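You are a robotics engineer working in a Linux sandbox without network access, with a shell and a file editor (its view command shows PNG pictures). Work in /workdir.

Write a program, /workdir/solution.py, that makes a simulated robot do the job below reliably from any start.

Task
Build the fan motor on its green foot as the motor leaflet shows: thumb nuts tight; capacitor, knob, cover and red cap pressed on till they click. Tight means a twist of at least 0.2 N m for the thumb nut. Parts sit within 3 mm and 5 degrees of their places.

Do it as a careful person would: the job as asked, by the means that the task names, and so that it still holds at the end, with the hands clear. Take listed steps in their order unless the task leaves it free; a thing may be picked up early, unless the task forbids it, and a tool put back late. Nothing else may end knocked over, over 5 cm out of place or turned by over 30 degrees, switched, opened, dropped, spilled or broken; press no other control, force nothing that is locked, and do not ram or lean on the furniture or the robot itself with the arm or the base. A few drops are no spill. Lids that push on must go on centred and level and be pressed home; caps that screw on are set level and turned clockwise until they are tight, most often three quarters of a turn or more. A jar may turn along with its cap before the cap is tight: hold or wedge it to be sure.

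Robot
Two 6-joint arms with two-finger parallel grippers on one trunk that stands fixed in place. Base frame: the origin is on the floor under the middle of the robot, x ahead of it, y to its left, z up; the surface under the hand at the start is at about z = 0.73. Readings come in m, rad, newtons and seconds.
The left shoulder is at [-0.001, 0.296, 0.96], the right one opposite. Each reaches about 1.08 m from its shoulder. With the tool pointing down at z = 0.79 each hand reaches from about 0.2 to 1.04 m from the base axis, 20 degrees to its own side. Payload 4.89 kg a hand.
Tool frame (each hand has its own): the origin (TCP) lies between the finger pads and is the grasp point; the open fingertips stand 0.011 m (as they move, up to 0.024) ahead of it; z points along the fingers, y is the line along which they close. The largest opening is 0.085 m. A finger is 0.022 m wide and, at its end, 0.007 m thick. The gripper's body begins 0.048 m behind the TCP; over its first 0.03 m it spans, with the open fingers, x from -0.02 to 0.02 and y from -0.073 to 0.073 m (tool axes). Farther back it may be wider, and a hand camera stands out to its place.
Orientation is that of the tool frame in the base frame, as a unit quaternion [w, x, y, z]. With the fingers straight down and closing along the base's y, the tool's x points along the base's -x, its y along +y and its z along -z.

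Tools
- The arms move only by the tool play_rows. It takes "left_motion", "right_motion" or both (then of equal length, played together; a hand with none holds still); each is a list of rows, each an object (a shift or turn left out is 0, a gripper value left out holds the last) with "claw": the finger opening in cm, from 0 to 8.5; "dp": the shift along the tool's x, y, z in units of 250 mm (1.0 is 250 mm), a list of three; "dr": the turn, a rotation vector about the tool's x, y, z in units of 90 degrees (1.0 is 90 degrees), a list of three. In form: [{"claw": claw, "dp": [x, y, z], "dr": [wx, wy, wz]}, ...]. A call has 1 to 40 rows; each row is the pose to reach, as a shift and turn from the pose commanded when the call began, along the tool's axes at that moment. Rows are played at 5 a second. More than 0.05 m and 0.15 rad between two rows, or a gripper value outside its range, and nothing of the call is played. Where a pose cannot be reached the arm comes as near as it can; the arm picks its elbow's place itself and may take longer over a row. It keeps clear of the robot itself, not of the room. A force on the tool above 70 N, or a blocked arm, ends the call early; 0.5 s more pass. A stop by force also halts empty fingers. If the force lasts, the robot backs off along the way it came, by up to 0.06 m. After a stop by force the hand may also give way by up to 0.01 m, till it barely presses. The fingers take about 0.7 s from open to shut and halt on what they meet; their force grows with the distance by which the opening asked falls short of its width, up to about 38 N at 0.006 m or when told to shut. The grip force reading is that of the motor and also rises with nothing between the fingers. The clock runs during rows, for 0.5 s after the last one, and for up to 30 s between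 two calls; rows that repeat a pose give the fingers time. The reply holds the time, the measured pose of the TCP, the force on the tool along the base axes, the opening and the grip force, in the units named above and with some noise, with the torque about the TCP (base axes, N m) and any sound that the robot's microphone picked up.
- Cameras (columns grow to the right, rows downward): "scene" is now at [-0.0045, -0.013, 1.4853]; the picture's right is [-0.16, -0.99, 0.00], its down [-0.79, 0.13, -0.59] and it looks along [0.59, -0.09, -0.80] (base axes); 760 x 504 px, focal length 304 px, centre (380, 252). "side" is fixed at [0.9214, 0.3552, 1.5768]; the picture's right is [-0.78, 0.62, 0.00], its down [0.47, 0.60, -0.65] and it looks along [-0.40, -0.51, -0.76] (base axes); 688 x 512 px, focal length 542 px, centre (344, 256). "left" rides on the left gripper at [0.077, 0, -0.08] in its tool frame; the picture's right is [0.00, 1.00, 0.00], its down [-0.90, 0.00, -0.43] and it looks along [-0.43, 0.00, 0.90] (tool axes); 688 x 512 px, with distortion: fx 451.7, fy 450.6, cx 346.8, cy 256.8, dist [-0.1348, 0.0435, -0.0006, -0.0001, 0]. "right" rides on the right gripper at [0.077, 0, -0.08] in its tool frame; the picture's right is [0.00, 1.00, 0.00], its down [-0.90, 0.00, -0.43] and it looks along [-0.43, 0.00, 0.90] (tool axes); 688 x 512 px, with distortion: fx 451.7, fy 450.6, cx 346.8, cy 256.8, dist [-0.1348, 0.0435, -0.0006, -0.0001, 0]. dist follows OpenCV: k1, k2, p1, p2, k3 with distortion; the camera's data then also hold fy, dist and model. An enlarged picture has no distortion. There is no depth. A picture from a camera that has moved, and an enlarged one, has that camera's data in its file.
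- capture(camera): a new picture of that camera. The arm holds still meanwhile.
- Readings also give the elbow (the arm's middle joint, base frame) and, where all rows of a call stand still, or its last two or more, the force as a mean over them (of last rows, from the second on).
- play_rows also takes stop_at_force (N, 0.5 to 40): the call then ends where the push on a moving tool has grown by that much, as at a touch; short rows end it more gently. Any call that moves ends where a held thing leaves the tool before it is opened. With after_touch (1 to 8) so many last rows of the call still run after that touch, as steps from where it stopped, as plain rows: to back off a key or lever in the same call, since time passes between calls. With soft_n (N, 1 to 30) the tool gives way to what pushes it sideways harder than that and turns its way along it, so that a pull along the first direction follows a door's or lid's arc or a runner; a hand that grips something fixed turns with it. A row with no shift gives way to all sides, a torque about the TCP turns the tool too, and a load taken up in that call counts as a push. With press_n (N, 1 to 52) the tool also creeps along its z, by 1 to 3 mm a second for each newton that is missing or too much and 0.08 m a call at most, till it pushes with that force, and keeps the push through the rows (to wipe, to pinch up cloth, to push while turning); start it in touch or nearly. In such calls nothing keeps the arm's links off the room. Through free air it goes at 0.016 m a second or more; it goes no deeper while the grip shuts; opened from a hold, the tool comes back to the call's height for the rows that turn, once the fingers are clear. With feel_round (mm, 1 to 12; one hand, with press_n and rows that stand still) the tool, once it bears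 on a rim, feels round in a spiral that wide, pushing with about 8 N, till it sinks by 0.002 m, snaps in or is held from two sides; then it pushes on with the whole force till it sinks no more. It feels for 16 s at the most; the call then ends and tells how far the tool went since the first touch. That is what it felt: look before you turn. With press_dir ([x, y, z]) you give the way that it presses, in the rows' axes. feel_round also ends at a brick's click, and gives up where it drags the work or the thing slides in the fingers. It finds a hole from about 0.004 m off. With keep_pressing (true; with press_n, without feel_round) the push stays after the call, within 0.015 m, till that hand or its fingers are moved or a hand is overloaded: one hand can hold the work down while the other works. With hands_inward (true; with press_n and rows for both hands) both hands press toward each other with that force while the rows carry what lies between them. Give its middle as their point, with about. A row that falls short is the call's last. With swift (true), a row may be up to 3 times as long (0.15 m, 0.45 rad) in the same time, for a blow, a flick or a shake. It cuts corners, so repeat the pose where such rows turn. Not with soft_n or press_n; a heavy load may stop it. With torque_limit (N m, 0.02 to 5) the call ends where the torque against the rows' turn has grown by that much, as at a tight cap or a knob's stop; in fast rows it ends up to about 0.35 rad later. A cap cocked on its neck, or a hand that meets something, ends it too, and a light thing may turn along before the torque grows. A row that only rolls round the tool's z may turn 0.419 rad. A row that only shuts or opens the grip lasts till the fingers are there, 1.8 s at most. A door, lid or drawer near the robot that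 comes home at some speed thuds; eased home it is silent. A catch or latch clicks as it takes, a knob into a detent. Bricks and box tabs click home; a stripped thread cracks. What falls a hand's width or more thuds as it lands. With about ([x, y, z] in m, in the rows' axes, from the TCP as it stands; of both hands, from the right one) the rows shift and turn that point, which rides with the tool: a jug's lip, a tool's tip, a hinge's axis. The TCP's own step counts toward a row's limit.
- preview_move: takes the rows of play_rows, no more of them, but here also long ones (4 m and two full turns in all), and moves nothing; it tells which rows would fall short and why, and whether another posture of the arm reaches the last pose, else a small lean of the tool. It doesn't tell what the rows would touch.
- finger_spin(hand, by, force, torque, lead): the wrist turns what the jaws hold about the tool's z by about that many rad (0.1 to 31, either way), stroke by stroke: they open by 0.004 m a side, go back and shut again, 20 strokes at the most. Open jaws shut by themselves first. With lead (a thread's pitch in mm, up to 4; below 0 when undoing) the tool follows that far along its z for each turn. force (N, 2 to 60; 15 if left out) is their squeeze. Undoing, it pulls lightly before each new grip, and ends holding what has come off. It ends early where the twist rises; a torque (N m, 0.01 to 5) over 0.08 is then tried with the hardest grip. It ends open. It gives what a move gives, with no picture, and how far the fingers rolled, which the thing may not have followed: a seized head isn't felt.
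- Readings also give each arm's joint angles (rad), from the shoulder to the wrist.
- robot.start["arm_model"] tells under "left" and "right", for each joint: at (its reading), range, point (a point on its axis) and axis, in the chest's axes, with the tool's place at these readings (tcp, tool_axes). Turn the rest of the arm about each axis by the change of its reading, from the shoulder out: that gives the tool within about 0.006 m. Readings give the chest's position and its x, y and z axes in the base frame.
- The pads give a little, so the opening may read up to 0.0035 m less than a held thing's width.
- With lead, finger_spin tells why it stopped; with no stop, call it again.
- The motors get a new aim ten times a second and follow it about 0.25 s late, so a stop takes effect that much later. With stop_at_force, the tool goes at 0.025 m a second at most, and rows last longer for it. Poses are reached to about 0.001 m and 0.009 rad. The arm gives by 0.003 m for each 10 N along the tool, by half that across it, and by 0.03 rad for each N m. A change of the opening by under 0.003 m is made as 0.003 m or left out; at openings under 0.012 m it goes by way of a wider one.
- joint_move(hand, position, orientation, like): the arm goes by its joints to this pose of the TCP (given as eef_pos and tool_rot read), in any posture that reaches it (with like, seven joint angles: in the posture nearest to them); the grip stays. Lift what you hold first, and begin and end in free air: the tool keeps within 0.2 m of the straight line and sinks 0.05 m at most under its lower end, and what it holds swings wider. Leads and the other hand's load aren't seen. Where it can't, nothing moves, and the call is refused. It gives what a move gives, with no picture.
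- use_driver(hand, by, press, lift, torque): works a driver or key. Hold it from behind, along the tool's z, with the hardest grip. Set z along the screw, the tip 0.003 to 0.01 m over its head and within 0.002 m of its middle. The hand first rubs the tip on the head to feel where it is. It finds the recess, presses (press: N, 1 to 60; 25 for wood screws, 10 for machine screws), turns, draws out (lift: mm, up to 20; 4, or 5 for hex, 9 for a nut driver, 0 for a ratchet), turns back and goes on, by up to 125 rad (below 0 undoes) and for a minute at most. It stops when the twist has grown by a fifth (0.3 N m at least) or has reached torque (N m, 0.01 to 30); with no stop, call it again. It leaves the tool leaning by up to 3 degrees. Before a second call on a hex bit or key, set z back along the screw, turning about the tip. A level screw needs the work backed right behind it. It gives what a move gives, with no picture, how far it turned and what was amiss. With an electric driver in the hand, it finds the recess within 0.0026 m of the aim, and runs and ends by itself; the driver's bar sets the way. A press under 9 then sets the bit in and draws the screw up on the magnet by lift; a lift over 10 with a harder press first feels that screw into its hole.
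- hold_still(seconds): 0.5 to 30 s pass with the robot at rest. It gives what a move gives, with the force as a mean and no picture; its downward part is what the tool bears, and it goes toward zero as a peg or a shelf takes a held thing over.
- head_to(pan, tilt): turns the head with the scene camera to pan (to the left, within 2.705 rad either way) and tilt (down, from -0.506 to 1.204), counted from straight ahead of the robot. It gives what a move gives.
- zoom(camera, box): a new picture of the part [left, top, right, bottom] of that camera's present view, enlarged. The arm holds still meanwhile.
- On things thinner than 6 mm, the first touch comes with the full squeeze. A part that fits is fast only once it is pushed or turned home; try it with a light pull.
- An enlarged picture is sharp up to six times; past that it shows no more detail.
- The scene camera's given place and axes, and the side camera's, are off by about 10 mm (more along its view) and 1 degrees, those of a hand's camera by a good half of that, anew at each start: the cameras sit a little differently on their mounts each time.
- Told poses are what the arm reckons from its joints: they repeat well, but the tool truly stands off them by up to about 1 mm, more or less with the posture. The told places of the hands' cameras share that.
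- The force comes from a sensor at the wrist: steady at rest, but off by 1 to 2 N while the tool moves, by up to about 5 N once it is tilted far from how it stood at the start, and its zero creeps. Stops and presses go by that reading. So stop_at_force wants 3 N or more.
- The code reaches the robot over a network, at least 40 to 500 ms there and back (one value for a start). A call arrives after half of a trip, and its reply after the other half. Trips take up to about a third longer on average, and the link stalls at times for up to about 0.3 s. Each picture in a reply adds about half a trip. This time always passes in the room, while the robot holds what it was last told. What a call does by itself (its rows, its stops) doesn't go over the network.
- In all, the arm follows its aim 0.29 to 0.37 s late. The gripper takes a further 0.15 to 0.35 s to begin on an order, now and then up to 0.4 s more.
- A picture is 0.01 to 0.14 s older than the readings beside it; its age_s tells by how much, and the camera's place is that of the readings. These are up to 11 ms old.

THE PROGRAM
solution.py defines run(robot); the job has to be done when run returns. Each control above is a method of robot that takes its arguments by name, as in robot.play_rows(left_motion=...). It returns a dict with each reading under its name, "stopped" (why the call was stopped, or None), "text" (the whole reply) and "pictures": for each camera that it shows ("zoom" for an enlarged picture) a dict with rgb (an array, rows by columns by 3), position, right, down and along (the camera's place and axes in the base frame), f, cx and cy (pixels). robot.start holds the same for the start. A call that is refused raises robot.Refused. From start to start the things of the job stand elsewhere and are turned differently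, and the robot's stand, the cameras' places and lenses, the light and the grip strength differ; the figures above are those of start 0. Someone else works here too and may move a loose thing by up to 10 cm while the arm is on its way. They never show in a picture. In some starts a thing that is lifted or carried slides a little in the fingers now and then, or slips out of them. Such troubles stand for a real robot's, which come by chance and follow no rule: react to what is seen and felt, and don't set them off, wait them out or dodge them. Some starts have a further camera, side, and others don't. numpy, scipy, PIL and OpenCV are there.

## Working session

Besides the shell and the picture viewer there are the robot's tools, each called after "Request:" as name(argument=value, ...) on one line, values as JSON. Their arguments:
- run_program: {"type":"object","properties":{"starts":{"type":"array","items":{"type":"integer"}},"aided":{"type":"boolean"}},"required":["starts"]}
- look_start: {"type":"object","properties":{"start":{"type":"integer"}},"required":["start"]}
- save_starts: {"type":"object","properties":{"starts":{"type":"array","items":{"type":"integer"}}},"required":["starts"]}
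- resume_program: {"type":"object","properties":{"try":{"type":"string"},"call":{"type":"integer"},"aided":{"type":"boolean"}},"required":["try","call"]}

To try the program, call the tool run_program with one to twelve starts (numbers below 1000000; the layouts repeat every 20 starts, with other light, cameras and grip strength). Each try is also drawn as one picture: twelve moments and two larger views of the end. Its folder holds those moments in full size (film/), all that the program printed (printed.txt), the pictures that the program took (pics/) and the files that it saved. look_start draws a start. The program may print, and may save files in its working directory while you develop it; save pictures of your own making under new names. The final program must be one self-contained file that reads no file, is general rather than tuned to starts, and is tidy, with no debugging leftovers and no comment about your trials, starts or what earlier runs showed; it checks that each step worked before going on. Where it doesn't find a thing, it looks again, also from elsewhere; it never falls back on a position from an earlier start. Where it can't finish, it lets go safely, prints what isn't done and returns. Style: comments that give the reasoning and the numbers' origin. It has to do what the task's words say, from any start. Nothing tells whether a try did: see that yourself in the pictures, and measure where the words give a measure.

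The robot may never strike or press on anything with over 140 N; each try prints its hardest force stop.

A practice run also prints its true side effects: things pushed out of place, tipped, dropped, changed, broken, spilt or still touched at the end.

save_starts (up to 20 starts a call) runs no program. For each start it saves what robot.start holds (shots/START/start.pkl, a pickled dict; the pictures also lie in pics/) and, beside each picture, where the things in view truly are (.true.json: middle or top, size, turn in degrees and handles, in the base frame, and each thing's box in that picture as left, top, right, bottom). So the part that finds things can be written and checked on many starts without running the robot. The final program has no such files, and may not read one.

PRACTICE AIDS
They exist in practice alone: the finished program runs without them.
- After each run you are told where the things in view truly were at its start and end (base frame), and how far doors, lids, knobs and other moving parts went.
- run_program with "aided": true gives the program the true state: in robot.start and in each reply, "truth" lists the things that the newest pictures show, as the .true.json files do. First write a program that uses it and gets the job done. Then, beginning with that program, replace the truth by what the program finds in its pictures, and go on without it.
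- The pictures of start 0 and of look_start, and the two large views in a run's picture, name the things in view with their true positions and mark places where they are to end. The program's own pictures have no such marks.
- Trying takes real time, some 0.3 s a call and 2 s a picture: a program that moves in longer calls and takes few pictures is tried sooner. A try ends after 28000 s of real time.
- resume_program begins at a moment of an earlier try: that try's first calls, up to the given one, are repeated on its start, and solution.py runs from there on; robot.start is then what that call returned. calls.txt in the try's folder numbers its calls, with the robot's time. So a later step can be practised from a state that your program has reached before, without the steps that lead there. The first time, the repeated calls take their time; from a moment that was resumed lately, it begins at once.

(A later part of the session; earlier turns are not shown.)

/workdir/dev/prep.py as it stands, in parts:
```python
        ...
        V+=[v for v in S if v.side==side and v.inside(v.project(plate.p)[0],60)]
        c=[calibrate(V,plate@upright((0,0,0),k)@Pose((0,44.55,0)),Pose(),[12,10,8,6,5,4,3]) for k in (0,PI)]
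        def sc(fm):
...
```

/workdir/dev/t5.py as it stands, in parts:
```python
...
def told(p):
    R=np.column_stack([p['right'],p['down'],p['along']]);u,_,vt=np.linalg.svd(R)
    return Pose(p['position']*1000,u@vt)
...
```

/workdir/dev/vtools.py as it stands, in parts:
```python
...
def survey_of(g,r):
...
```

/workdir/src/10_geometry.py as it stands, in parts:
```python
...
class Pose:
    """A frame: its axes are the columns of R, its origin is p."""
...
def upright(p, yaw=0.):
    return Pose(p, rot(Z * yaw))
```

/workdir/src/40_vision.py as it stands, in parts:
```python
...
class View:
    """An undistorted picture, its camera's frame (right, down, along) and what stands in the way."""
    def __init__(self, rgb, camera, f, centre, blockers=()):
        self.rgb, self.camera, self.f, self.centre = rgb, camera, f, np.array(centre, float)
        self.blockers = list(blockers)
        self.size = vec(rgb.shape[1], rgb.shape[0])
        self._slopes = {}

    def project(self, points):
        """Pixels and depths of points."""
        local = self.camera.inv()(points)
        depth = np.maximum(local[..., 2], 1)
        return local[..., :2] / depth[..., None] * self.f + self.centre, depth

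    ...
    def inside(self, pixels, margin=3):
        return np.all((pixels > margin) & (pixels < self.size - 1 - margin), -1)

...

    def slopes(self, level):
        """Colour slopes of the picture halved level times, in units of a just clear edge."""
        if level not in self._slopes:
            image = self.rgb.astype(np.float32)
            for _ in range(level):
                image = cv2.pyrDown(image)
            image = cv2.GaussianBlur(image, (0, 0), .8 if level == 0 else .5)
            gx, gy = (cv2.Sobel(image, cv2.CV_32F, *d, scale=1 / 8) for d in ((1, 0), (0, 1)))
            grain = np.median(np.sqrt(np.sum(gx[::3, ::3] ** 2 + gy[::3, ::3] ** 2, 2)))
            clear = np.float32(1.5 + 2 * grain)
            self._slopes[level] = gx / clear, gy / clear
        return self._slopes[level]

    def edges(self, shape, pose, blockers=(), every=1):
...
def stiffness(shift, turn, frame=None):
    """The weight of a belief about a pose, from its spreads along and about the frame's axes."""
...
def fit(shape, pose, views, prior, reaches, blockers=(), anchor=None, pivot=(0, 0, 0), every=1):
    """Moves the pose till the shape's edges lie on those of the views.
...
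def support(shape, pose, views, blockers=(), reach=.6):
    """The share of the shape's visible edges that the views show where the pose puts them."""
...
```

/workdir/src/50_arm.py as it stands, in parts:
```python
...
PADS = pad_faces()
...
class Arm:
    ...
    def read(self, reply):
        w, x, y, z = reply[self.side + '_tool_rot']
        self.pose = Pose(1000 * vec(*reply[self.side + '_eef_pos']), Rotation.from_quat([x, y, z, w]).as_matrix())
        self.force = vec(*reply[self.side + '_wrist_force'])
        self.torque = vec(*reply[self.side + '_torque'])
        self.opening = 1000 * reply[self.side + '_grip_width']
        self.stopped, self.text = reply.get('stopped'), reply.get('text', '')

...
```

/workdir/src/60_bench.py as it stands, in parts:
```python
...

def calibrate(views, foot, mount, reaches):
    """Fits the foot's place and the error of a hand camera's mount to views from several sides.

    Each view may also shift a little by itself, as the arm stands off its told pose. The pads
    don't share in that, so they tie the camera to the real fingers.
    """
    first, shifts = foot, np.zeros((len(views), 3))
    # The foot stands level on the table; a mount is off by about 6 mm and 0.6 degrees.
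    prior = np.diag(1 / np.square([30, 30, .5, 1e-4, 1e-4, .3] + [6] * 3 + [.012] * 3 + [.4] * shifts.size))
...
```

Request:
run_program(starts=[0,1,2,6,7,8,9,10,11,12,13,19])

```text
start 0: the program ran to its end; ended at 99 s after 62 calls; force stops 0; side effects: none; picture: runs/017_start0/film.png
truly, at the start (base frame, m): black end shield middle [0.391, 0.002, 0.742], turned -116.0 degrees; ball bearing middle [0.646, -0.306, 0.745], turned -15.0 degrees; wound stator middle [0.425, 0.189, 0.751], turned -97.0 degrees; rotor middle [0.662, -0.029, 0.792], turned 30.0 degrees; shaft sleeve middle [0.454, -0.495, 0.735], turned -92.0 degrees; ball bearing middle [0.689, -0.151, 0.735], turned -7.0 degrees; silver end shield middle [0.531, 0.122, 0.751], turned -5.0 degrees; dust collar middle [0.42, -0.166, 0.734], turned 48.0 degrees; fan wheel middle [0.664, 0.177, 0.74], turned -91.0 degrees; terminal block middle [0.74, -0.474, 0.738], turned -178.0 degrees; thumb nut middle [0.429, -0.088, 0.737], turned 128.0 degrees; thumb nut middle [0.363, -0.311, 0.737], turned -105.0 degrees; thumb nut middle [0.511, -0.289, 0.747], turned -77.0 degrees; thumb nut middle [0.831, -0.439, 0.737], turned 180.0 degrees; shaft cap middle [0.724, -0.425, 0.736], turned -126.0 degrees; capacitor middle [0.357, -0.246, 0.742], turned 67.0 degrees
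truly, at the end (base frame, m): black end shield middle [0.391, 0.002, 0.742], turned -116.0 degrees; ball bearing middle [0.646, -0.306, 0.745], turned -15.0 degrees; wound stator middle [0.425, 0.189, 0.751], turned -97.0 degrees; rotor middle [0.662, -0.029, 0.792], turned 30.0 degrees; shaft sleeve middle [0.454, -0.495, 0.735], turned -92.0 degrees; ball bearing middle [0.689, -0.151, 0.735], turned -7.0 degrees; silver end shield middle [0.531, 0.122, 0.751], turned -5.0 degrees; dust collar middle [0.42, -0.166, 0.734], turned 48.0 degrees; fan wheel middle [0.664, 0.177, 0.74], turned -91.0 degrees; terminal block middle [0.74, -0.474, 0.738], turned -178.0 degrees; thumb nut middle [0.429, -0.088, 0.737], turned 128.0 degrees; thumb nut middle [0.363, -0.311, 0.737], turned -105.0 degrees; thumb nut middle [0.511, -0.289, 0.747], turned -77.0 degrees; thumb nut middle [0.831, -0.439, 0.737], turned 180.0 degrees; shaft cap middle [0.724, -0.425, 0.736], turned -126.0 degrees; capacitor middle [0.357, -0.246, 0.742], turned 67.0 degrees
short left [ 720.   19. 1150.]

start 1: the program ran to its end; ended at 96 s after 62 calls; force stops 0; side effects: none; picture: runs/017_start1/film.png
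truly, at the start (base frame, m): black end shield middle [0.254, 0.227, 0.742], turned -99.0 degrees; ball bearing middle [0.304, -0.234, 0.745], turned 108.0 degrees; wound stator middle [0.266, 0.073, 0.751], turned 49.0 degrees; rotor middle [0.269, 0.321, 0.792], turned 141.0 degrees; shaft sleeve middle [0.326, -0.151, 0.745], turned 101.0 degrees; ball bearing middle [0.283, -0.036, 0.735], turned 140.0 degrees; silver end shield middle [0.395, 0.23, 0.751], turned 102.0 degrees; dust collar middle [0.544, -0.037, 0.734], turned 50.0 degrees; fan wheel middle [0.579, 0.343, 0.74], turned -167.0 degrees; terminal block middle [0.539, -0.224, 0.744], turned -44.0 degrees; thumb nut middle [0.34, -0.08, 0.742], turned -1.0 degrees; thumb nut middle [0.521, -0.273, 0.747], turned -67.0 degrees; thumb nut middle [0.326, -0.291, 0.747], turned -122.0 degrees; thumb nut middle [0.551, 0.128, 0.737], turned -88.0 degrees; shaft cap middle [0.567, 0.085, 0.736], turned -66.0 degrees; capacitor middle [0.242, -0.307, 0.742], turned 157.0 degrees
truly, at the end (base frame, m): black end shield middle [0.254, 0.227, 0.742], turned -99.0 degrees; ball bearing middle [0.304, -0.234, 0.745], turned 108.0 degrees; wound stator middle [0.266, 0.073, 0.751], turned 49.0 degrees; rotor middle [0.269, 0.321, 0.792], turned 141.0 degrees; shaft sleeve middle [0.326, -0.151, 0.745], turned 101.0 degrees; ball bearing middle [0.283, -0.036, 0.735], turned 140.0 degrees; silver end shield middle [0.395, 0.23, 0.751], turned 102.0 degrees; dust collar middle [0.544, -0.037, 0.734], turned 50.0 degrees; fan wheel middle [0.579, 0.343, 0.74], turned -167.0 degrees; terminal block middle [0.539, -0.224, 0.744], turned -44.0 degrees; thumb nut middle [0.34, -0.08, 0.742], turned -1.0 degrees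; thumb nut middle [0.521, -0.273, 0.747], turned -67.0 degrees; thumb nut middle [0.326, -0.291, 0.747], turned -122.0 degrees; thumb nut middle [0.551, 0.128, 0.737], turned -88.0 degrees; shaft cap middle [0.567, 0.085, 0.736], turned -66.0 degrees; capacitor middle [0.242, -0.307, 0.742], turned 157.0 degrees

start 2: the program ran to its end; ended at 94 s after 62 calls; force stops 0; side effects: none; picture: runs/017_start2/film.png
truly, at the start (base frame, m): black end shield middle [0.437, 0.18, 0.742], turned 171.0 degrees; ball bearing middle [0.448, 0.081, 0.735], turned -42.0 degrees; wound stator middle [0.458, -0.015, 0.751], turned 137.0 degrees; rotor middle [0.547, 0.133, 0.792], turned -99.0 degrees; shaft sleeve middle [0.631, -0.209, 0.745], turned 139.0 degrees; ball bearing middle [0.697, -0.365, 0.741], turned -114.0 degrees; silver end shield middle [0.61, 0.3, 0.751], turned -101.0 degrees; dust collar middle [0.754, -0.035, 0.734], turned -106.0 degrees; fan wheel middle [0.784, 0.273, 0.74], turned -179.0 degrees; terminal block middle [0.565, -0.395, 0.738], turned 117.0 degrees; thumb nut middle [0.439, -0.196, 0.737], turned 36.0 degrees; thumb nut middle [0.678, -0.151, 0.747], turned -48.0 degrees; thumb nut middle [0.734, -0.205, 0.74], turned -113.0 degrees; thumb nut middle [0.758, 0.054, 0.737], turned 81.0 degrees; shaft cap middle [0.438, -0.325, 0.736], turned 143.0 degrees; capacitor middle [0.753, -0.131, 0.742], turned 74.0 degrees
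truly, at the end (base frame, m): black end shield middle [0.437, 0.18, 0.742], turned 171.0 degrees; ball bearing middle [0.448, 0.081, 0.735], turned -42.0 degrees; wound stator middle [0.458, -0.015, 0.751], turned 137.0 degrees; rotor middle [0.547, 0.133, 0.792], turned -99.0 degrees; shaft sleeve middle [0.631, -0.209, 0.745], turned 139.0 degrees; ball bearing middle [0.697, -0.365, 0.741], turned -114.0 degrees; silver end shield middle [0.61, 0.3, 0.751], turned -101.0 degrees; dust collar middle [0.754, -0.035, 0.734], turned -106.0 degrees; fan wheel middle [0.784, 0.273, 0.74], turned -179.0 degrees; terminal block middle [0.565, -0.395, 0.738], turned 117.0 degrees; thumb nut middle [0.439, -0.196, 0.737], turned 36.0 degrees; thumb nut middle [0.678, -0.151, 0.747], turned -48.0 degrees; thumb nut middle [0.734, -0.205, 0.74], turned -113.0 degrees; thumb nut middle [0.758, 0.054, 0.737], turned 81.0 degrees; shaft cap middle [0.438, -0.325, 0.736], turned 143.0 degrees; capacitor middle [0.753, -0.131, 0.742], turned 74.0 degrees
short right [ 720.  -33. 1150.]

start 6: the program ran to its end; ended at 119 s after 62 calls; force stops 0; side effects: none; picture: runs/017_start6/film.png
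truly, at the start (base frame, m): black end shield middle [0.43, 0.157, 0.742], turned 76.0 degrees; ball bearing middle [0.512, -0.257, 0.745], turned -150.0 degrees; wound stator middle [0.689, 0.119, 0.751], turned -92.0 degrees; rotor middle [0.44, 0.059, 0.792], turned -56.0 degrees; shaft sleeve middle [0.404, -0.127, 0.735], turned 163.0 degrees; ball bearing middle [0.532, -0.179, 0.745], turned 93.0 degrees; silver end shield middle [0.487, 0.288, 0.751], turned -145.0 degrees; dust collar middle [0.378, -0.081, 0.734], turned 76.0 degrees; fan wheel middle [0.673, 0.316, 0.74], turned -87.0 degrees; terminal block middle [0.798, -0.228, 0.738], turned -48.0 degrees; thumb nut middle [0.673, 0.013, 0.737], turned -50.0 degrees; thumb nut middle [0.534, -0.358, 0.737], turned 21.0 degrees; thumb nut middle [0.381, -0.172, 0.737], turned 176.0 degrees; thumb nut middle [0.78, -0.283, 0.737], turned 18.0 degrees; shaft cap middle [0.405, -0.33, 0.736], turned -105.0 degrees; capacitor middle [0.438, -0.055, 0.742], turned 47.0 degrees
truly, at the end (base frame, m): black end shield middle [0.43, 0.157, 0.742], turned 76.0 degrees; ball bearing middle [0.512, -0.257, 0.745], turned -150.0 degrees; wound stator middle [0.689, 0.119, 0.751], turned -92.0 degrees; rotor middle [0.44, 0.059, 0.792], turned -56.0 degrees; shaft sleeve middle [0.404, -0.127, 0.735], turned 163.0 degrees; ball bearing middle [0.532, -0.179, 0.745], turned 93.0 degrees; silver end shield middle [0.487, 0.288, 0.751], turned -145.0 degrees; dust collar middle [0.378, -0.081, 0.734], turned 76.0 degrees; fan wheel middle [0.673, 0.316, 0.74], turned -87.0 degrees; terminal block middle [0.798, -0.228, 0.738], turned -48.0 degrees; thumb nut middle [0.673, 0.013, 0.737], turned -50.0 degrees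; thumb nut middle [0.534, -0.358, 0.737], turned 21.0 degrees; thumb nut middle [0.381, -0.172, 0.737], turned 176.0 degrees; thumb nut middle [0.78, -0.283, 0.737], turned 18.0 degrees; shaft cap middle [0.405, -0.33, 0.736], turned -105.0 degrees; capacitor middle [0.438, -0.055, 0.742], turned 47.0 degrees
short right [ 689.   -5. 1150.]

start 7: the program ran to its end; ended at 105 s after 62 calls; force stops 0; side effects: none; picture: runs/017_start7/film.png
truly, at the start (base frame, m): black end shield middle [0.358, 0.045, 0.742], turned 52.0 degrees; ball bearing middle [0.345, -0.154, 0.735], turned -115.0 degrees; wound stator middle [0.346, 0.225, 0.751], turned -83.0 degrees; rotor middle [0.626, 0.057, 0.803], turned -97.0 degrees; shaft sleeve middle [0.699, -0.438, 0.735], turned 88.0 degrees; ball bearing middle [0.592, -0.188, 0.744], turned 107.0 degrees; silver end shield middle [0.459, 0.181, 0.751], turned 2.0 degrees; dust collar middle [0.47, -0.455, 0.734], turned 132.0 degrees; fan wheel middle [0.702, 0.173, 0.74], turned -86.0 degrees; terminal block middle [0.317, -0.077, 0.738], turned 18.0 degrees; thumb nut middle [0.331, -0.255, 0.737], turned 106.0 degrees; thumb nut middle [0.506, -0.335, 0.747], turned -98.0 degrees; thumb nut middle [0.413, -0.152, 0.737], turned 148.0 degrees; thumb nut middle [0.457, -0.353, 0.747], turned 74.0 degrees; shaft cap middle [0.664, -0.173, 0.736], turned 173.0 degrees; capacitor middle [0.653, -0.066, 0.742], turned -77.0 degrees
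truly, at the end (base frame, m): black end shield middle [0.358, 0.045, 0.742], turned 52.0 degrees; ball bearing middle [0.345, -0.154, 0.735], turned -115.0 degrees; wound stator middle [0.346, 0.225, 0.751], turned -83.0 degrees; rotor middle [0.626, 0.057, 0.803], turned -97.0 degrees; shaft sleeve middle [0.699, -0.438, 0.735], turned 88.0 degrees; ball bearing middle [0.592, -0.188, 0.744], turned 107.0 degrees; silver end shield middle [0.459, 0.181, 0.751], turned 2.0 degrees; dust collar middle [0.47, -0.455, 0.734], turned 132.0 degrees; fan wheel middle [0.702, 0.173, 0.74], turned -86.0 degrees; terminal block middle [0.317, -0.077, 0.738], turned 18.0 degrees; thumb nut middle [0.331, -0.255, 0.737], turned 106.0 degrees; thumb nut middle [0.506, -0.335, 0.747], turned -98.0 degrees; thumb nut middle [0.413, -0.152, 0.737], turned 148.0 degrees; thumb nut middle [0.457, -0.353, 0.747], turned 74.0 degrees; shaft cap middle [0.664, -0.173, 0.736], turned 173.0 degrees; capacitor middle [0.653, -0.066, 0.742], turned -77.0 degrees
short left [ 719.   55. 1150.]

start 8: the program ran to its end; ended at 108 s after 62 calls; force stops 0; side effects: none; picture: runs/017_start8/film.png
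truly, at the start (base frame, m): black end shield middle [0.272, 0.133, 0.742], turned -80.0 degrees; ball bearing middle [0.228, -0.315, 0.735], turned -157.0 degrees; wound stator middle [0.264, 0.274, 0.751], turned -84.0 degrees; rotor middle [0.594, 0.152, 0.751], turned 24.0 degrees; shaft sleeve middle [0.195, 0.044, 0.735], turned -11.0 degrees; ball bearing middle [0.355, -0.152, 0.745], turned -105.0 degrees; silver end shield middle [0.379, 0.259, 0.751], turned -101.0 degrees; dust collar middle [0.648, -0.208, 0.734], turned -59.0 degrees; fan wheel middle [0.51, 0.312, 0.74], turned -90.0 degrees; terminal block middle [0.396, -0.361, 0.738], turned 134.0 degrees; thumb nut middle [0.238, -0.025, 0.737], turned 92.0 degrees; thumb nut middle [0.226, -0.138, 0.737], turned 30.0 degrees; thumb nut middle [0.268, 0.044, 0.737], turned 127.0 degrees; thumb nut middle [0.539, 0.001, 0.737], turned -111.0 degrees; shaft cap middle [0.457, -0.1, 0.746], turned -156.0 degrees; capacitor middle [0.543, -0.28, 0.748], turned -117.0 degrees
truly, at the end (base frame, m): black end shield middle [0.272, 0.133, 0.742], turned -80.0 degrees; ball bearing middle [0.228, -0.315, 0.735], turned -157.0 degrees; wound stator middle [0.264, 0.274, 0.751], turned -84.0 degrees; rotor middle [0.594, 0.152, 0.751], turned 24.0 degrees; shaft sleeve middle [0.195, 0.044, 0.735], turned -11.0 degrees; ball bearing middle [0.355, -0.152, 0.745], turned -105.0 degrees; silver end shield middle [0.379, 0.259, 0.751], turned -101.0 degrees; dust collar middle [0.648, -0.208, 0.734], turned -59.0 degrees; fan wheel middle [0.51, 0.312, 0.74], turned -90.0 degrees; terminal block middle [0.396, -0.361, 0.738], turned 134.0 degrees; thumb nut middle [0.238, -0.025, 0.737], turned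 92.0 degrees; thumb nut middle [0.226, -0.138, 0.737], turned 30.0 degrees; thumb nut middle [0.268, 0.044, 0.737], turned 127.0 degrees; thumb nut middle [0.539, 0.001, 0.737], turned -111.0 degrees; shaft cap middle [0.457, -0.1, 0.746], turned -156.0 degrees; capacitor middle [0.543, -0.28, 0.748], turned -117.0 degrees

start 9: the program ran to its end; ended at 91 s after 62 calls; force stops 0; side effects: none; picture: runs/017_start9/film.png
truly, at the start (base frame, m): black end shield middle [0.475, 0.082, 0.742], turned 149.0 degrees; ball bearing middle [0.775, -0.336, 0.735], turned -137.0 degrees; wound stator middle [0.449, 0.206, 0.751], turned -166.0 degrees; rotor middle [0.743, -0.14, 0.792], turned -26.0 degrees; shaft sleeve middle [0.416, -0.063, 0.735], turned 104.0 degrees; ball bearing middle [0.429, -0.274, 0.735], turned 156.0 degrees; silver end shield middle [0.563, 0.204, 0.751], turned -8.0 degrees; dust collar middle [0.493, -0.032, 0.734], turned -59.0 degrees; fan wheel middle [0.7, 0.235, 0.74], turned 88.0 degrees; terminal block middle [0.648, -0.381, 0.748], turned -121.0 degrees; thumb nut middle [0.445, -0.108, 0.737], turned -22.0 degrees; thumb nut middle [0.777, -0.418, 0.737], turned 76.0 degrees; thumb nut middle [0.621, -0.183, 0.741], turned 48.0 degrees; thumb nut middle [0.561, -0.202, 0.747], turned 110.0 degrees; shaft cap middle [0.421, -0.325, 0.736], turned -5.0 degrees; capacitor middle [0.452, -0.158, 0.742], turned -102.0 degrees
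truly, at the end (base frame, m): black end shield middle [0.475, 0.082, 0.742], turned 149.0 degrees; ball bearing middle [0.775, -0.336, 0.735], turned -137.0 degrees; wound stator middle [0.449, 0.206, 0.751], turned -166.0 degrees; rotor middle [0.743, -0.14, 0.792], turned -26.0 degrees; shaft sleeve middle [0.416, -0.063, 0.735], turned 104.0 degrees; ball bearing middle [0.429, -0.274, 0.735], turned 156.0 degrees; silver end shield middle [0.563, 0.204, 0.751], turned -8.0 degrees; dust collar middle [0.493, -0.032, 0.734], turned -59.0 degrees; fan wheel middle [0.7, 0.235, 0.74], turned 88.0 degrees; terminal block middle [0.648, -0.381, 0.748], turned -121.0 degrees; thumb nut middle [0.445, -0.108, 0.737], turned -22.0 degrees; thumb nut middle [0.777, -0.418, 0.737], turned 76.0 degrees; thumb nut middle [0.621, -0.183, 0.741], turned 48.0 degrees; thumb nut middle [0.561, -0.202, 0.747], turned 110.0 degrees; shaft cap middle [0.421, -0.325, 0.736], turned -5.0 degrees; capacitor middle [0.452, -0.158, 0.742], turned -102.0 degrees

start 10: the program ran to its end; ended at 114 s after 62 calls; force stops 0; side effects: none; picture: runs/017_start10/film.png
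truly, at the start (base frame, m): black end shield middle [0.476, 0.187, 0.742], turned 33.0 degrees; ball bearing middle [0.734, 0.032, 0.735], turned -80.0 degrees; wound stator middle [0.453, 0.311, 0.751], turned -75.0 degrees; rotor middle [0.614, 0.197, 0.792], turned 104.0 degrees; shaft sleeve middle [0.79, -0.369, 0.735], turned 152.0 degrees; ball bearing middle [0.631, -0.314, 0.741], turned 175.0 degrees; silver end shield middle [0.587, 0.324, 0.751], turned -93.0 degrees; dust collar middle [0.492, 0.073, 0.734], turned -96.0 degrees; fan wheel middle [0.737, 0.324, 0.74], turned -87.0 degrees; terminal block middle [0.588, -0.391, 0.738], turned 54.0 degrees; thumb nut middle [0.41, -0.266, 0.737], turned -80.0 degrees; thumb nut middle [0.577, -0.222, 0.747], turned -159.0 degrees; thumb nut middle [0.694, -0.226, 0.747], turned 8.0 degrees; thumb nut middle [0.753, 0.123, 0.737], turned -134.0 degrees; shaft cap middle [0.443, -0.098, 0.736], turned 32.0 degrees; capacitor middle [0.454, -0.029, 0.742], turned -175.0 degrees
truly, at the end (base frame, m): black end shield middle [0.476, 0.187, 0.742], turned 33.0 degrees; ball bearing middle [0.734, 0.032, 0.735], turned -80.0 degrees; wound stator middle [0.453, 0.311, 0.751], turned -75.0 degrees; rotor middle [0.614, 0.197, 0.792], turned 104.0 degrees; shaft sleeve middle [0.79, -0.369, 0.735], turned 152.0 degrees; ball bearing middle [0.631, -0.314, 0.741], turned 175.0 degrees; silver end shield middle [0.587, 0.324, 0.751], turned -93.0 degrees; dust collar middle [0.492, 0.073, 0.734], turned -96.0 degrees; fan wheel middle [0.737, 0.324, 0.74], turned -87.0 degrees; terminal block middle [0.588, -0.391, 0.738], turned 54.0 degrees; thumb nut middle [0.41, -0.266, 0.737], turned -80.0 degrees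; thumb nut middle [0.577, -0.222, 0.747], turned -159.0 degrees; thumb nut middle [0.694, -0.226, 0.747], turned 8.0 degrees; thumb nut middle [0.753, 0.123, 0.737], turned -134.0 degrees; shaft cap middle [0.443, -0.098, 0.736], turned 32.0 degrees; capacitor middle [0.454, -0.029, 0.742], turned -175.0 degrees
short right [ 720.   -5. 1150.]

start 11: the program ran to its end; ended at 108 s after 62 calls; force stops 0; side effects: none; picture: runs/017_start11/film.png
truly, at the start (base frame, m): black end shield middle [0.392, 0.017, 0.742], turned -95.0 degrees; ball bearing middle [0.698, -0.046, 0.735], turned 95.0 degrees; wound stator middle [0.404, 0.157, 0.751], turned 164.0 degrees; rotor middle [0.777, 0.05, 0.751], turned 108.0 degrees; shaft sleeve middle [0.353, -0.309, 0.735], turned -68.0 degrees; ball bearing middle [0.383, -0.064, 0.735], turned -90.0 degrees; silver end shield middle [0.591, 0.161, 0.751], turned 3.0 degrees; dust collar middle [0.403, -0.266, 0.734], turned -23.0 degrees; fan wheel middle [0.722, 0.166, 0.74], turned 179.0 degrees; terminal block middle [0.499, -0.447, 0.748], turned -73.0 degrees; thumb nut middle [0.641, -0.27, 0.747], turned -101.0 degrees; thumb nut middle [0.66, -0.381, 0.747], turned -68.0 degrees; thumb nut middle [0.657, -0.165, 0.737], turned -95.0 degrees; thumb nut middle [0.608, -0.496, 0.737], turned -120.0 degrees; shaft cap middle [0.717, -0.145, 0.736], turned -29.0 degrees; capacitor middle [0.676, -0.476, 0.742], turned 67.0 degrees
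truly, at the end (base frame, m): black end shield middle [0.392, 0.017, 0.742], turned -95.0 degrees; ball bearing middle [0.698, -0.046, 0.735], turned 95.0 degrees; wound stator middle [0.404, 0.157, 0.751], turned 164.0 degrees; rotor middle [0.777, 0.05, 0.751], turned 108.0 degrees; shaft sleeve middle [0.353, -0.309, 0.735], turned -68.0 degrees; ball bearing middle [0.383, -0.064, 0.735], turned -90.0 degrees; silver end shield middle [0.591, 0.161, 0.751], turned 3.0 degrees; dust collar middle [0.403, -0.266, 0.734], turned -23.0 degrees; fan wheel middle [0.722, 0.166, 0.74], turned 179.0 degrees; terminal block middle [0.499, -0.447, 0.748], turned -73.0 degrees; thumb nut middle [0.641, -0.27, 0.747], turned -101.0 degrees; thumb nut middle [0.66, -0.381, 0.747], turned -68.0 degrees; thumb nut middle [0.657, -0.165, 0.737], turned -95.0 degrees; thumb nut middle [0.608, -0.496, 0.737], turned -120.0 degrees; shaft cap middle [0.717, -0.145, 0.736], turned -29.0 degrees; capacitor middle [0.676, -0.476, 0.742], turned 67.0 degrees
short left [ 720.   11. 1150.]

start 12: the program ran to its end; ended at 95 s after 62 calls; force stops 0; side effects: none; picture: runs/017_start12/film.png
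truly, at the start (base frame, m): black end shield middle [0.378, 0.036, 0.742], turned -98.0 degrees; ball bearing middle [0.324, -0.119, 0.735], turned -81.0 degrees; wound stator middle [0.325, 0.169, 0.751], turned 1.0 degrees; rotor middle [0.51, 0.089, 0.751], turned -98.0 degrees; shaft sleeve middle [0.463, -0.27, 0.745], turned 104.0 degrees; ball bearing middle [0.399, -0.38, 0.745], turned 17.0 degrees; silver end shield middle [0.487, 0.147, 0.751], turned 177.0 degrees; dust collar middle [0.322, -0.386, 0.734], turned 64.0 degrees; fan wheel middle [0.663, 0.186, 0.74], turned 71.0 degrees; terminal block middle [0.402, -0.125, 0.738], turned 60.0 degrees; thumb nut middle [0.543, -0.316, 0.747], turned -107.0 degrees; thumb nut middle [0.669, -0.324, 0.737], turned -57.0 degrees; thumb nut middle [0.402, -0.211, 0.737], turned -73.0 degrees; thumb nut middle [0.33, -0.302, 0.737], turned -161.0 degrees; shaft cap middle [0.586, -0.434, 0.746], turned -170.0 degrees; capacitor middle [0.546, -0.467, 0.749], turned 8.0 degrees
truly, at the end (base frame, m): black end shield middle [0.378, 0.036, 0.742], turned -98.0 degrees; ball bearing middle [0.324, -0.119, 0.735], turned -81.0 degrees; wound stator middle [0.325, 0.169, 0.751], turned 1.0 degrees; rotor middle [0.51, 0.089, 0.751], turned -98.0 degrees; shaft sleeve middle [0.463, -0.27, 0.745], turned 104.0 degrees; ball bearing middle [0.399, -0.38, 0.745], turned 17.0 degrees; silver end shield middle [0.487, 0.147, 0.751], turned 177.0 degrees; dust collar middle [0.322, -0.386, 0.734], turned 64.0 degrees; fan wheel middle [0.663, 0.186, 0.74], turned 71.0 degrees; terminal block middle [0.402, -0.125, 0.738], turned 60.0 degrees; thumb nut middle [0.543, -0.316, 0.747], turned -107.0 degrees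; thumb nut middle [0.669, -0.324, 0.737], turned -57.0 degrees; thumb nut middle [0.402, -0.211, 0.737], turned -73.0 degrees; thumb nut middle [0.33, -0.302, 0.737], turned -161.0 degrees; shaft cap middle [0.586, -0.434, 0.746], turned -170.0 degrees; capacitor middle [0.546, -0.467, 0.749], turned 8.0 degrees
short left [ 711.    7. 1150.]

start 13: the program ran to its end; ended at 90 s after 62 calls; force stops 0; side effects: none; picture: runs/017_start13/film.png
truly, at the start (base frame, m): black end shield middle [0.498, 0.218, 0.742], turned 64.0 degrees; ball bearing middle [0.672, -0.207, 0.745], turned 65.0 degrees; wound stator middle [0.612, 0.235, 0.751], turned -91.0 degrees; rotor middle [0.869, 0.18, 0.767], turned 147.0 degrees; shaft sleeve middle [0.585, -0.208, 0.745], turned -168.0 degrees; ball bearing middle [0.918, -0.244, 0.735], turned 155.0 degrees; silver end shield middle [0.793, 0.03, 0.751], turned 104.0 degrees; dust collar middle [0.492, 0.06, 0.734], turned 10.0 degrees; fan wheel middle [0.755, 0.294, 0.74], turned -94.0 degrees; terminal block middle [0.476, -0.07, 0.738], turned -131.0 degrees; thumb nut middle [0.688, -0.283, 0.747], turned 16.0 degrees; thumb nut middle [0.779, -0.273, 0.747], turned -117.0 degrees; thumb nut middle [0.739, -0.168, 0.747], turned 144.0 degrees; thumb nut middle [0.549, 0.007, 0.737], turned -170.0 degrees; shaft cap middle [0.792, -0.06, 0.736], turned -50.0 degrees; capacitor middle [0.723, -0.338, 0.742], turned -120.0 degrees
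truly, at the end (base frame, m): black end shield middle [0.498, 0.218, 0.742], turned 64.0 degrees; ball bearing middle [0.672, -0.207, 0.745], turned 65.0 degrees; wound stator middle [0.612, 0.235, 0.751], turned -91.0 degrees; rotor middle [0.869, 0.18, 0.767], turned 147.0 degrees; shaft sleeve middle [0.585, -0.208, 0.745], turned -168.0 degrees; ball bearing middle [0.918, -0.244, 0.735], turned 155.0 degrees; silver end shield middle [0.793, 0.03, 0.751], turned 104.0 degrees; dust collar middle [0.492, 0.06, 0.734], turned 10.0 degrees; fan wheel middle [0.755, 0.294, 0.74], turned -94.0 degrees; terminal block middle [0.476, -0.07, 0.738], turned -131.0 degrees; thumb nut middle [0.688, -0.283, 0.747], turned 16.0 degrees; thumb nut middle [0.779, -0.273, 0.747], turned -117.0 degrees; thumb nut middle [0.739, -0.168, 0.747], turned 144.0 degrees; thumb nut middle [0.549, 0.007, 0.737], turned -170.0 degrees; shaft cap middle [0.792, -0.06, 0.736], turned -50.0 degrees; capacitor middle [0.723, -0.338, 0.742], turned -120.0 degrees
short right [ 720.    3. 1150.]

start 19: the program ran to its end; ended at 101 s after 62 calls; force stops 0; side effects: none; picture: runs/017_start19/film.png
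truly, at the start (base frame, m): black end shield middle [0.277, -0.165, 0.742], turned 175.0 degrees; ball bearing middle [0.288, -0.448, 0.735], turned 174.0 degrees; wound stator middle [0.341, -0.036, 0.751], turned 78.0 degrees; rotor middle [0.603, -0.012, 0.792], turned 27.0 degrees; shaft sleeve middle [0.565, -0.471, 0.735], turned 149.0 degrees; ball bearing middle [0.631, -0.458, 0.735], turned -33.0 degrees; silver end shield middle [0.431, 0.135, 0.751], turned 179.0 degrees; dust collar middle [0.25, -0.268, 0.734], turned 177.0 degrees; fan wheel middle [0.569, 0.176, 0.74], turned -17.0 degrees; terminal block middle [0.348, -0.252, 0.748], turned 147.0 degrees; thumb nut middle [0.297, -0.333, 0.737], turned 175.0 degrees; thumb nut middle [0.421, -0.526, 0.737], turned 168.0 degrees; thumb nut middle [0.619, -0.094, 0.737], turned -133.0 degrees; thumb nut middle [0.368, -0.44, 0.747], turned 94.0 degrees; shaft cap middle [0.426, -0.429, 0.746], turned 47.0 degrees; capacitor middle [0.389, -0.313, 0.752], turned -41.0 degrees
truly, at the end (base frame, m): black end shield middle [0.277, -0.165, 0.742], turned 175.0 degrees; ball bearing middle [0.288, -0.448, 0.735], turned 174.0 degrees; wound stator middle [0.341, -0.036, 0.751], turned 78.0 degrees; rotor middle [0.603, -0.012, 0.792], turned 27.0 degrees; shaft sleeve middle [0.565, -0.471, 0.735], turned 149.0 degrees; ball bearing middle [0.631, -0.458, 0.735], turned -33.0 degrees; silver end shield middle [0.431, 0.135, 0.751], turned 179.0 degrees; dust collar middle [0.25, -0.268, 0.734], turned 177.0 degrees; fan wheel middle [0.569, 0.176, 0.74], turned -17.0 degrees; terminal block middle [0.348, -0.252, 0.748], turned 147.0 degrees; thumb nut middle [0.297, -0.333, 0.737], turned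 175.0 degrees; thumb nut middle [0.421, -0.526, 0.737], turned 168.0 degrees; thumb nut middle [0.619, -0.094, 0.737], turned -133.0 degrees; thumb nut middle [0.368, -0.44, 0.747], turned 94.0 degrees; shaft cap middle [0.426, -0.429, 0.746], turned 47.0 degrees; capacitor middle [0.389, -0.313, 0.752], turned -41.0 degrees
```

```bash
cd /workdir; python dev/prep.py | cut -c1-150
```

```text
017_start0 left 12 [0.54 0.2 ] [560.62 -59.5  729.76] 0.07 [ 1.56  1.49 -2.12] [-0.   -0.73  0.08] 0.54 0.85 1.8
017_start0 right 12 [0.63 0.22] [560.38 -60.03 730.19] 0.0 [ 3.8   4.49 -1.87] [-0.1   0.25  0.75] 0.62 0.85 1.8
017_start1 left 9 [0.58 0.19] [409.37  90.05 729.96] -0.1 [-4.11  0.23  0.73] [ 0.32 -0.28 -0.01] 0.61 0.87 1.2
017_start1 right 9 [0.59 0.2 ] [410.48  90.58 730.51] -0.04 [ -1.49  -0.03 -12.34] [-0.34  0.07  0.31] 0.57 0.86 1.3
017_start10 left 12 [0.57 0.16] [610.33  90.04 729.55] -0.03 [ -0.3   -2.93 -15.58] [0.64 0.7  0.02] 0.58 0.84 1.7
017_start10 right 11 [0.57 0.17] [609.84  90.45 730.31] 0.07 [ 2.27 -3.95 -5.93] [-0.15  0.06 -0.35] 0.56 0.86 1.6
017_start11 left 13 [0.57 0.17] [560.82 -59.75 729.7 ] 0.1 [ 2.75 -0.17 -9.24] [ 0.29  0.35 -0.17] 0.59 0.85 1.9
017_start11 right 12 [0.62 0.19] [560.4  -60.19 730.08] -0.0 [-2.76  0.68 10.54] [ 0.2  -0.15  0.08] 0.61 0.85 1.8
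017_start12 left 10 [0.59 0.19] [509.56 -61.58 729.77] -0.1 [3.77 2.52 4.19] [ 0.12 -0.27 -0.08] 0.59 0.87 1.4
017_start12 right 12 [0.61 0.2 ] [510.63 -60.27 730.25] -0.01 [-1.46  8.23  2.45] [-0.05 -0.66  0.36] 0.6 0.86 1.7
017_start13 left 12 [0.51 0.17] [659.15  90.35 729.13] -0.06 [ -0.69   1.93 -10.35] [-0.3  -0.11  0.35] 0.52 0.82 1.7
017_start13 right 11 [0.52 0.18] [660.13  90.07 730.13] -0.06 [1.56 0.9  4.61] [ 0.03 -0.29  0.26] 0.5 0.86 1.6
017_start19 left 10 [0.62 0.21] [459.8  -60.19 729.62] 0.05 [4.07 4.52 8.16] [-0.12 -0.09  0.1 ] 0.64 0.89 1.4
017_start19 right 10 [0.56 0.18] [460.1  -60.13 729.92] -0.02 [ 6.33  0.98 -1.84] [ 0.54 -0.53 -0.13] 0.54 0.84 1.5
017_start2 left 11 [0.55 0.15] [609.61  39.93 729.39] -0.03 [-2.8   2.24 -6.03] [ 0.15 -1.04 -0.23] 0.58 0.84 1.6
017_start2 right 11 [0.53 0.18] [610.46  40.22 730.16] 0.04 [ 6.16 -5.08 -1.49] [ 0.27 -0.05 -0.42] 0.51 0.85 1.7
017_start6 left 12 [0.58 0.19] [560.31  89.84 729.67] -0.04 [ 2.82  3.14 -4.85] [-0.4   0.09  0.31] 0.59 0.86 1.8
017_start6 right 11 [0.53 0.18] [560.46  90.12 730.51] 0.03 [2.81 3.05 3.73] [-0.2   0.48 -0.22] 0.51 0.84 1.6
017_start7 left 12 [0.58 0.22] [510.24  -9.52 729.63] 0.11 [  4.38  -0.76 -10.75] [0.09 0.33 0.11] 0.6 0.88 1.7
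017_start7 right 11 [0.6 0.2] [509.48  -9.03 730.25] 0.0 [  0.51   0.88 -13.81] [-0.61 -0.02  0.24] 0.59 0.85 1.6
017_start8 left 9 [0.61 0.17] [410.26  90.04 729.61] -0.02 [-1.05 -3.86 12.14] [ 0.9  -0.03 -0.89] 0.62 0.87 1.3
017_start8 right 9 [0.64 0.19] [410.43  90.49 730.44] 0.07 [-0.36  1.56 -0.39] [-0.41  0.08 -0.35] 0.62 0.88 1.3
017_start9 left 11 [0.23 0.11] [607.4 -11.4 730.7] 2.33 [ 1.6  -9.62  3.81] [ 0.21  0.42 -2.02] 0.32 0.66 1.7
017_start9 right 11 [0.54 0.18] [609.62 -10.66 729.66] -0.06 [ 0.05 -0.04 -9.04] [-0.36 -0.12  0.66] 0.53 0.85 1.6
```

```bash
cd /workdir
python - <<'E'
s=open('/workdir/src/40_vision.py').read()
s=s.replace('''        self._slopes = {}

''','''        self._slopes, self._clear = {}, {}

    def crop(self, at, radius):
        """The part of the view round a ball, or None if the ball's middle is out of view."""
        pixel, depth = self.project(at)
        if depth < 30 or not self.inside(pixel):
            return None
        half = 1.3 * radius * self.f / depth + 8
        (left, top), (right, bottom) = np.maximum(pixel - half, 0).astype(int), (pixel + half).astype(int)
        part = View(self.rgb[top:bottom, left:right], self.camera, self.f, self.centre - (left, top), self.blockers)
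        part.clear = self.clear
        return part

''')
s=s.replace('''    def slopes(self, level):
        """Colour slopes of the picture halved level times, in units of a just clear edge."""
        if level not in self._slopes:
            image = self.rgb.astype(np.float32)
            for _ in range(level):
                image = cv2.pyrDown(image)
            image = cv2.GaussianBlur(image, (0, 0), .8 if level == 0 else .5)
            gx, gy = (cv2.Sobel(image, cv2.CV_32F, *d, scale=1 / 8) for d in ((1, 0), (0, 1)))
            grain = np.median(np.sqrt(np.sum(gx[::3, ::3] ** 2 + gy[::3, ::3] ** 2, 2)))
            clear = np.float32(1.5 + 2 * grain)
            self._slopes[level] = gx / clear, gy / clear
        return self._slopes[level]
''','''    def gradients(self, level):
        """Colour slopes, across and down, of the picture halved level times."""
        image = self.rgb.astype(np.float32)
        for _ in range(level):
            image = cv2.pyrDown(image)
        image = cv2.GaussianBlur(image, (0, 0), .8 if level == 0 else .5)
        return [cv2.Sobel(image, cv2.CV_32F, *d, scale=1 / 8) for d in ((1, 0), (0, 1))]

    def clear(self, level):
        """The slope of an edge that just stands clear of the picture's grain."""
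        if level not in self._clear:
            gx, gy = (g[::3, ::3] for g in self.gradients(level))
            self._clear[level] = np.float32(1.5 + 2 * np.median(np.sqrt(np.sum(gx ** 2 + gy ** 2, 2))))
        return self._clear[level]

    def slopes(self, level):
        if level not in self._slopes:
            self._slopes[level] = [g / self.clear(level) for g in self.gradients(level)]
        return self._slopes[level]
''')
open('/workdir/src/40_vision.py','w').write(s)
s=open('/workdir/src/60_bench.py').read()
s=s.replace('''def calibrate(views''','''def rough_mount(view):
    """The shift of a hand's camera on its mount, from where the pads stand in one of its views."""
    view.camera = view.told
    pads = max((fit(PADS, view.tool @ Pose(shift), [view], stiffness(9., 1e-4), (5, 4, 2.5, 1.5), every=2)
                for shift in itertools.product((-7, 0, 7), (-10, -3.5, 3.5, 10), (-16, -8, 0, 8, 16))),
               key=lambda pose: support(PADS, pose, [view], reach=1.))
    return Pose((view.tool.p - pads.p) @ view.told.R)


def calibrate(views''')
open('/workdir/src/60_bench.py','w').write(s)
s=open('/workdir/dev/prep.py').read()
s=s.replace("c=[calibrate(V,plate@upright((0,0,0),k)@Pose((0,44.55,0)),Pose(),[12,10,8,6,5,4,3])","m0=rough_mount([v for v in S if v.side==side][0]);print('   rough',m0.p,round(time.time()-t,1))\n        c=[calibrate(V,plate@upright((0,0,0),k)@Pose((0,44.55,0)),m0,[14,12,10,8,6,5,4,3])")
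open('/workdir/dev/prep.py','w').write(s)
E
python dev/prep.py all | cut -c1-150 | paste - - | awk '{$1=$1};1'
```

```text
rough [ 0.16 -0.81 2.64] 0.3 017_start0 left 12 [0.54 0.16] [560.62 -59.49 729.76] 0.07 [ 1.56 1.49 -2.12] [-0. -0.73 0.08] 0.54 0.85 2.5
rough [ -4.21 -10. 4.09] 0.4 017_start0 right 12 [0.63 0.2 ] [560.38 -60.03 730.19] 0.0 [ 3.8 4.49 -1.87] [-0.1 0.25 0.75] 0.62 0.85 2.4
rough [ 0.12 1.5 11.58] 0.3 017_start1 left 9 [0.58 0.18] [409.37 90.05 729.96] -0.1 [-4.11 0.23 0.73] [ 0.32 -0.28 -0.01] 0.61 0.87 1.7
rough [ 2.68 2.66 -2.06] 0.3 017_start1 right 9 [0.59 0.21] [410.47 90.59 730.51] -0.04 [ -1.49 -0.03 -12.34] [-0.34 0.07 0.31] 0.57 0.86 1.8
rough [ 3.51 -2.96 -7.76] 0.3 017_start10 left 12 [0.57 0.17] [610.33 90.04 729.55] -0.03 [ -0.3 -2.93 -15.58] [0.64 0.7 0.02] 0.58 0.84 2.5
rough [ 3.56 -4.27 -7.65] 0.3 017_start10 right 11 [0.57 0.17] [609.84 90.45 730.31] 0.07 [ 2.27 -3.95 -5.93] [-0.15 0.06 -0.35] 0.56 0.86 2.1
rough [ 2.83 -1.63 -10.25] 0.3 017_start11 left 13 [0.57 0.19] [560.82 -59.74 729.7 ] 0.1 [ 2.75 -0.17 -9.24] [ 0.29 0.35 -0.17] 0.59 0.85 2.4
rough [-3.08 0.4 10.66] 0.3 017_start11 right 12 [0.62 0.18] [560.4 -60.19 730.08] -0.0 [-2.76 0.68 10.54] [ 0.2 -0.15 0.08] 0.61 0.85 2.3
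rough [3.4 2.3 4.32] 0.3 017_start12 left 10 [0.59 0.19] [509.56 -61.58 729.77] -0.1 [3.77 2.52 4.19] [ 0.12 -0.27 -0.08] 0.59 0.87 1.9
rough [-3.02 8.26 2.62] 0.3 017_start12 right 12 [0.61 0.23] [510.63 -60.27 730.25] -0.01 [-1.46 8.23 2.45] [-0.05 -0.66 0.36] 0.6 0.86 2.3
rough [ 1.29 4.46 -6.15] 0.3 017_start13 left 12 [0.51 0.17] [659.15 90.35 729.14] -0.06 [ -0.69 1.93 -10.35] [-0.3 -0.11 0.35] 0.52 0.82 2.2
rough [0.77 0.78 4.74] 0.3 017_start13 right 11 [0.52 0.18] [660.13 90.07 730.13] -0.06 [1.56 0.9 4.62] [ 0.03 -0.29 0.26] 0.5 0.86 2.2
rough [3.82 4.59 8.34] 0.4 017_start19 left 10 [0.62 0.21] [459.8 -60.19 729.62] 0.05 [4.07 4.52 8.16] [-0.12 -0.09 0.1 ] 0.64 0.89 2.0
rough [ 2.33 -1.96 -10. ] 0.3 017_start19 right 10 [0.56 0.2 ] [460.1 -60.12 729.92] -0.02 [ 6.32 0.98 -1.84] [ 0.54 -0.53 -0.13] 0.54 0.84 2.0
rough [-4.64 1.57 -4.64] 0.3 017_start2 left 11 [0.58 0.18] [609.62 39.95 729.35] -0.02 [-2.81 2.25 -6.03] [ 0.16 -1.04 -0.23] 0.58 0.84 2.1
rough [ 7.12 -5.1 0.38] 0.3 017_start2 right 11 [0.53 0.18] [610.46 40.23 730.16] 0.04 [ 6.16 -5.08 -1.49] [ 0.27 -0.05 -0.42] 0.51 0.85 2.1
rough [ 2.69 -2.07 7.18] 0.3 017_start6 left 12 [0.58 0.19] [560.31 89.84 729.67] -0.04 [ 2.82 3.14 -4.85] [-0.4 0.09 0.31] 0.59 0.86 2.2
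rough [3.9 3.37 3.74] 0.3 017_start6 right 11 [0.53 0.18] [560.46 90.13 730.51] 0.03 [2.8 3.05 3.73] [-0.2 0.48 -0.22] 0.51 0.84 2.1
rough [ 2.88 -2.38 -16.5 ] 0.3 017_start7 left 12 [0.58 0.2 ] [510.24 -9.51 729.63] 0.1 [ 4.39 -0.76 -10.75] [0.09 0.33 0.11] 0.6 0.88 2.2
rough [-2.37 3.03 -6.73] 0.3 017_start7 right 11 [0.6 0.2] [509.48 -9.03 730.25] 0.0 [ 0.51 0.88 -13.81] [-0.61 -0.02 0.24] 0.59 0.85 2.1
rough [-0.13 -4.89 11.97] 0.3 017_start8 left 9 [0.61 0.19] [410.26 90.04 729.62] -0.02 [-1.04 -3.86 12.14] [ 0.9 -0.03 -0.89] 0.62 0.87 1.7
rough [ 0.12 2.28 -0.76] 0.3 017_start8 right 9 [0.64 0.19] [410.43 90.49 730.43] 0.07 [-0.36 1.56 -0.39] [-0.41 0.08 -0.35] 0.62 0.88 1.7
rough [ 5.5 -10.19 8.07] 0.3 017_start9 left 11 [0.57 0.17] [609.7 -10.56 730.28] -0.06 [ 4.98 -10.02 5.26] [ 0.27 -0.04 0.2 ] 0.57 0.86 2.1
rough [-4.96 2.26 1.74] 0.3 017_start9 right 11 [0.54 0.17] [609.62 -10.66 729.66] -0.06 [ 0.05 -0.04 -9.04] [-0.36 -0.12 0.66] 0.53 0.85 2.1
```

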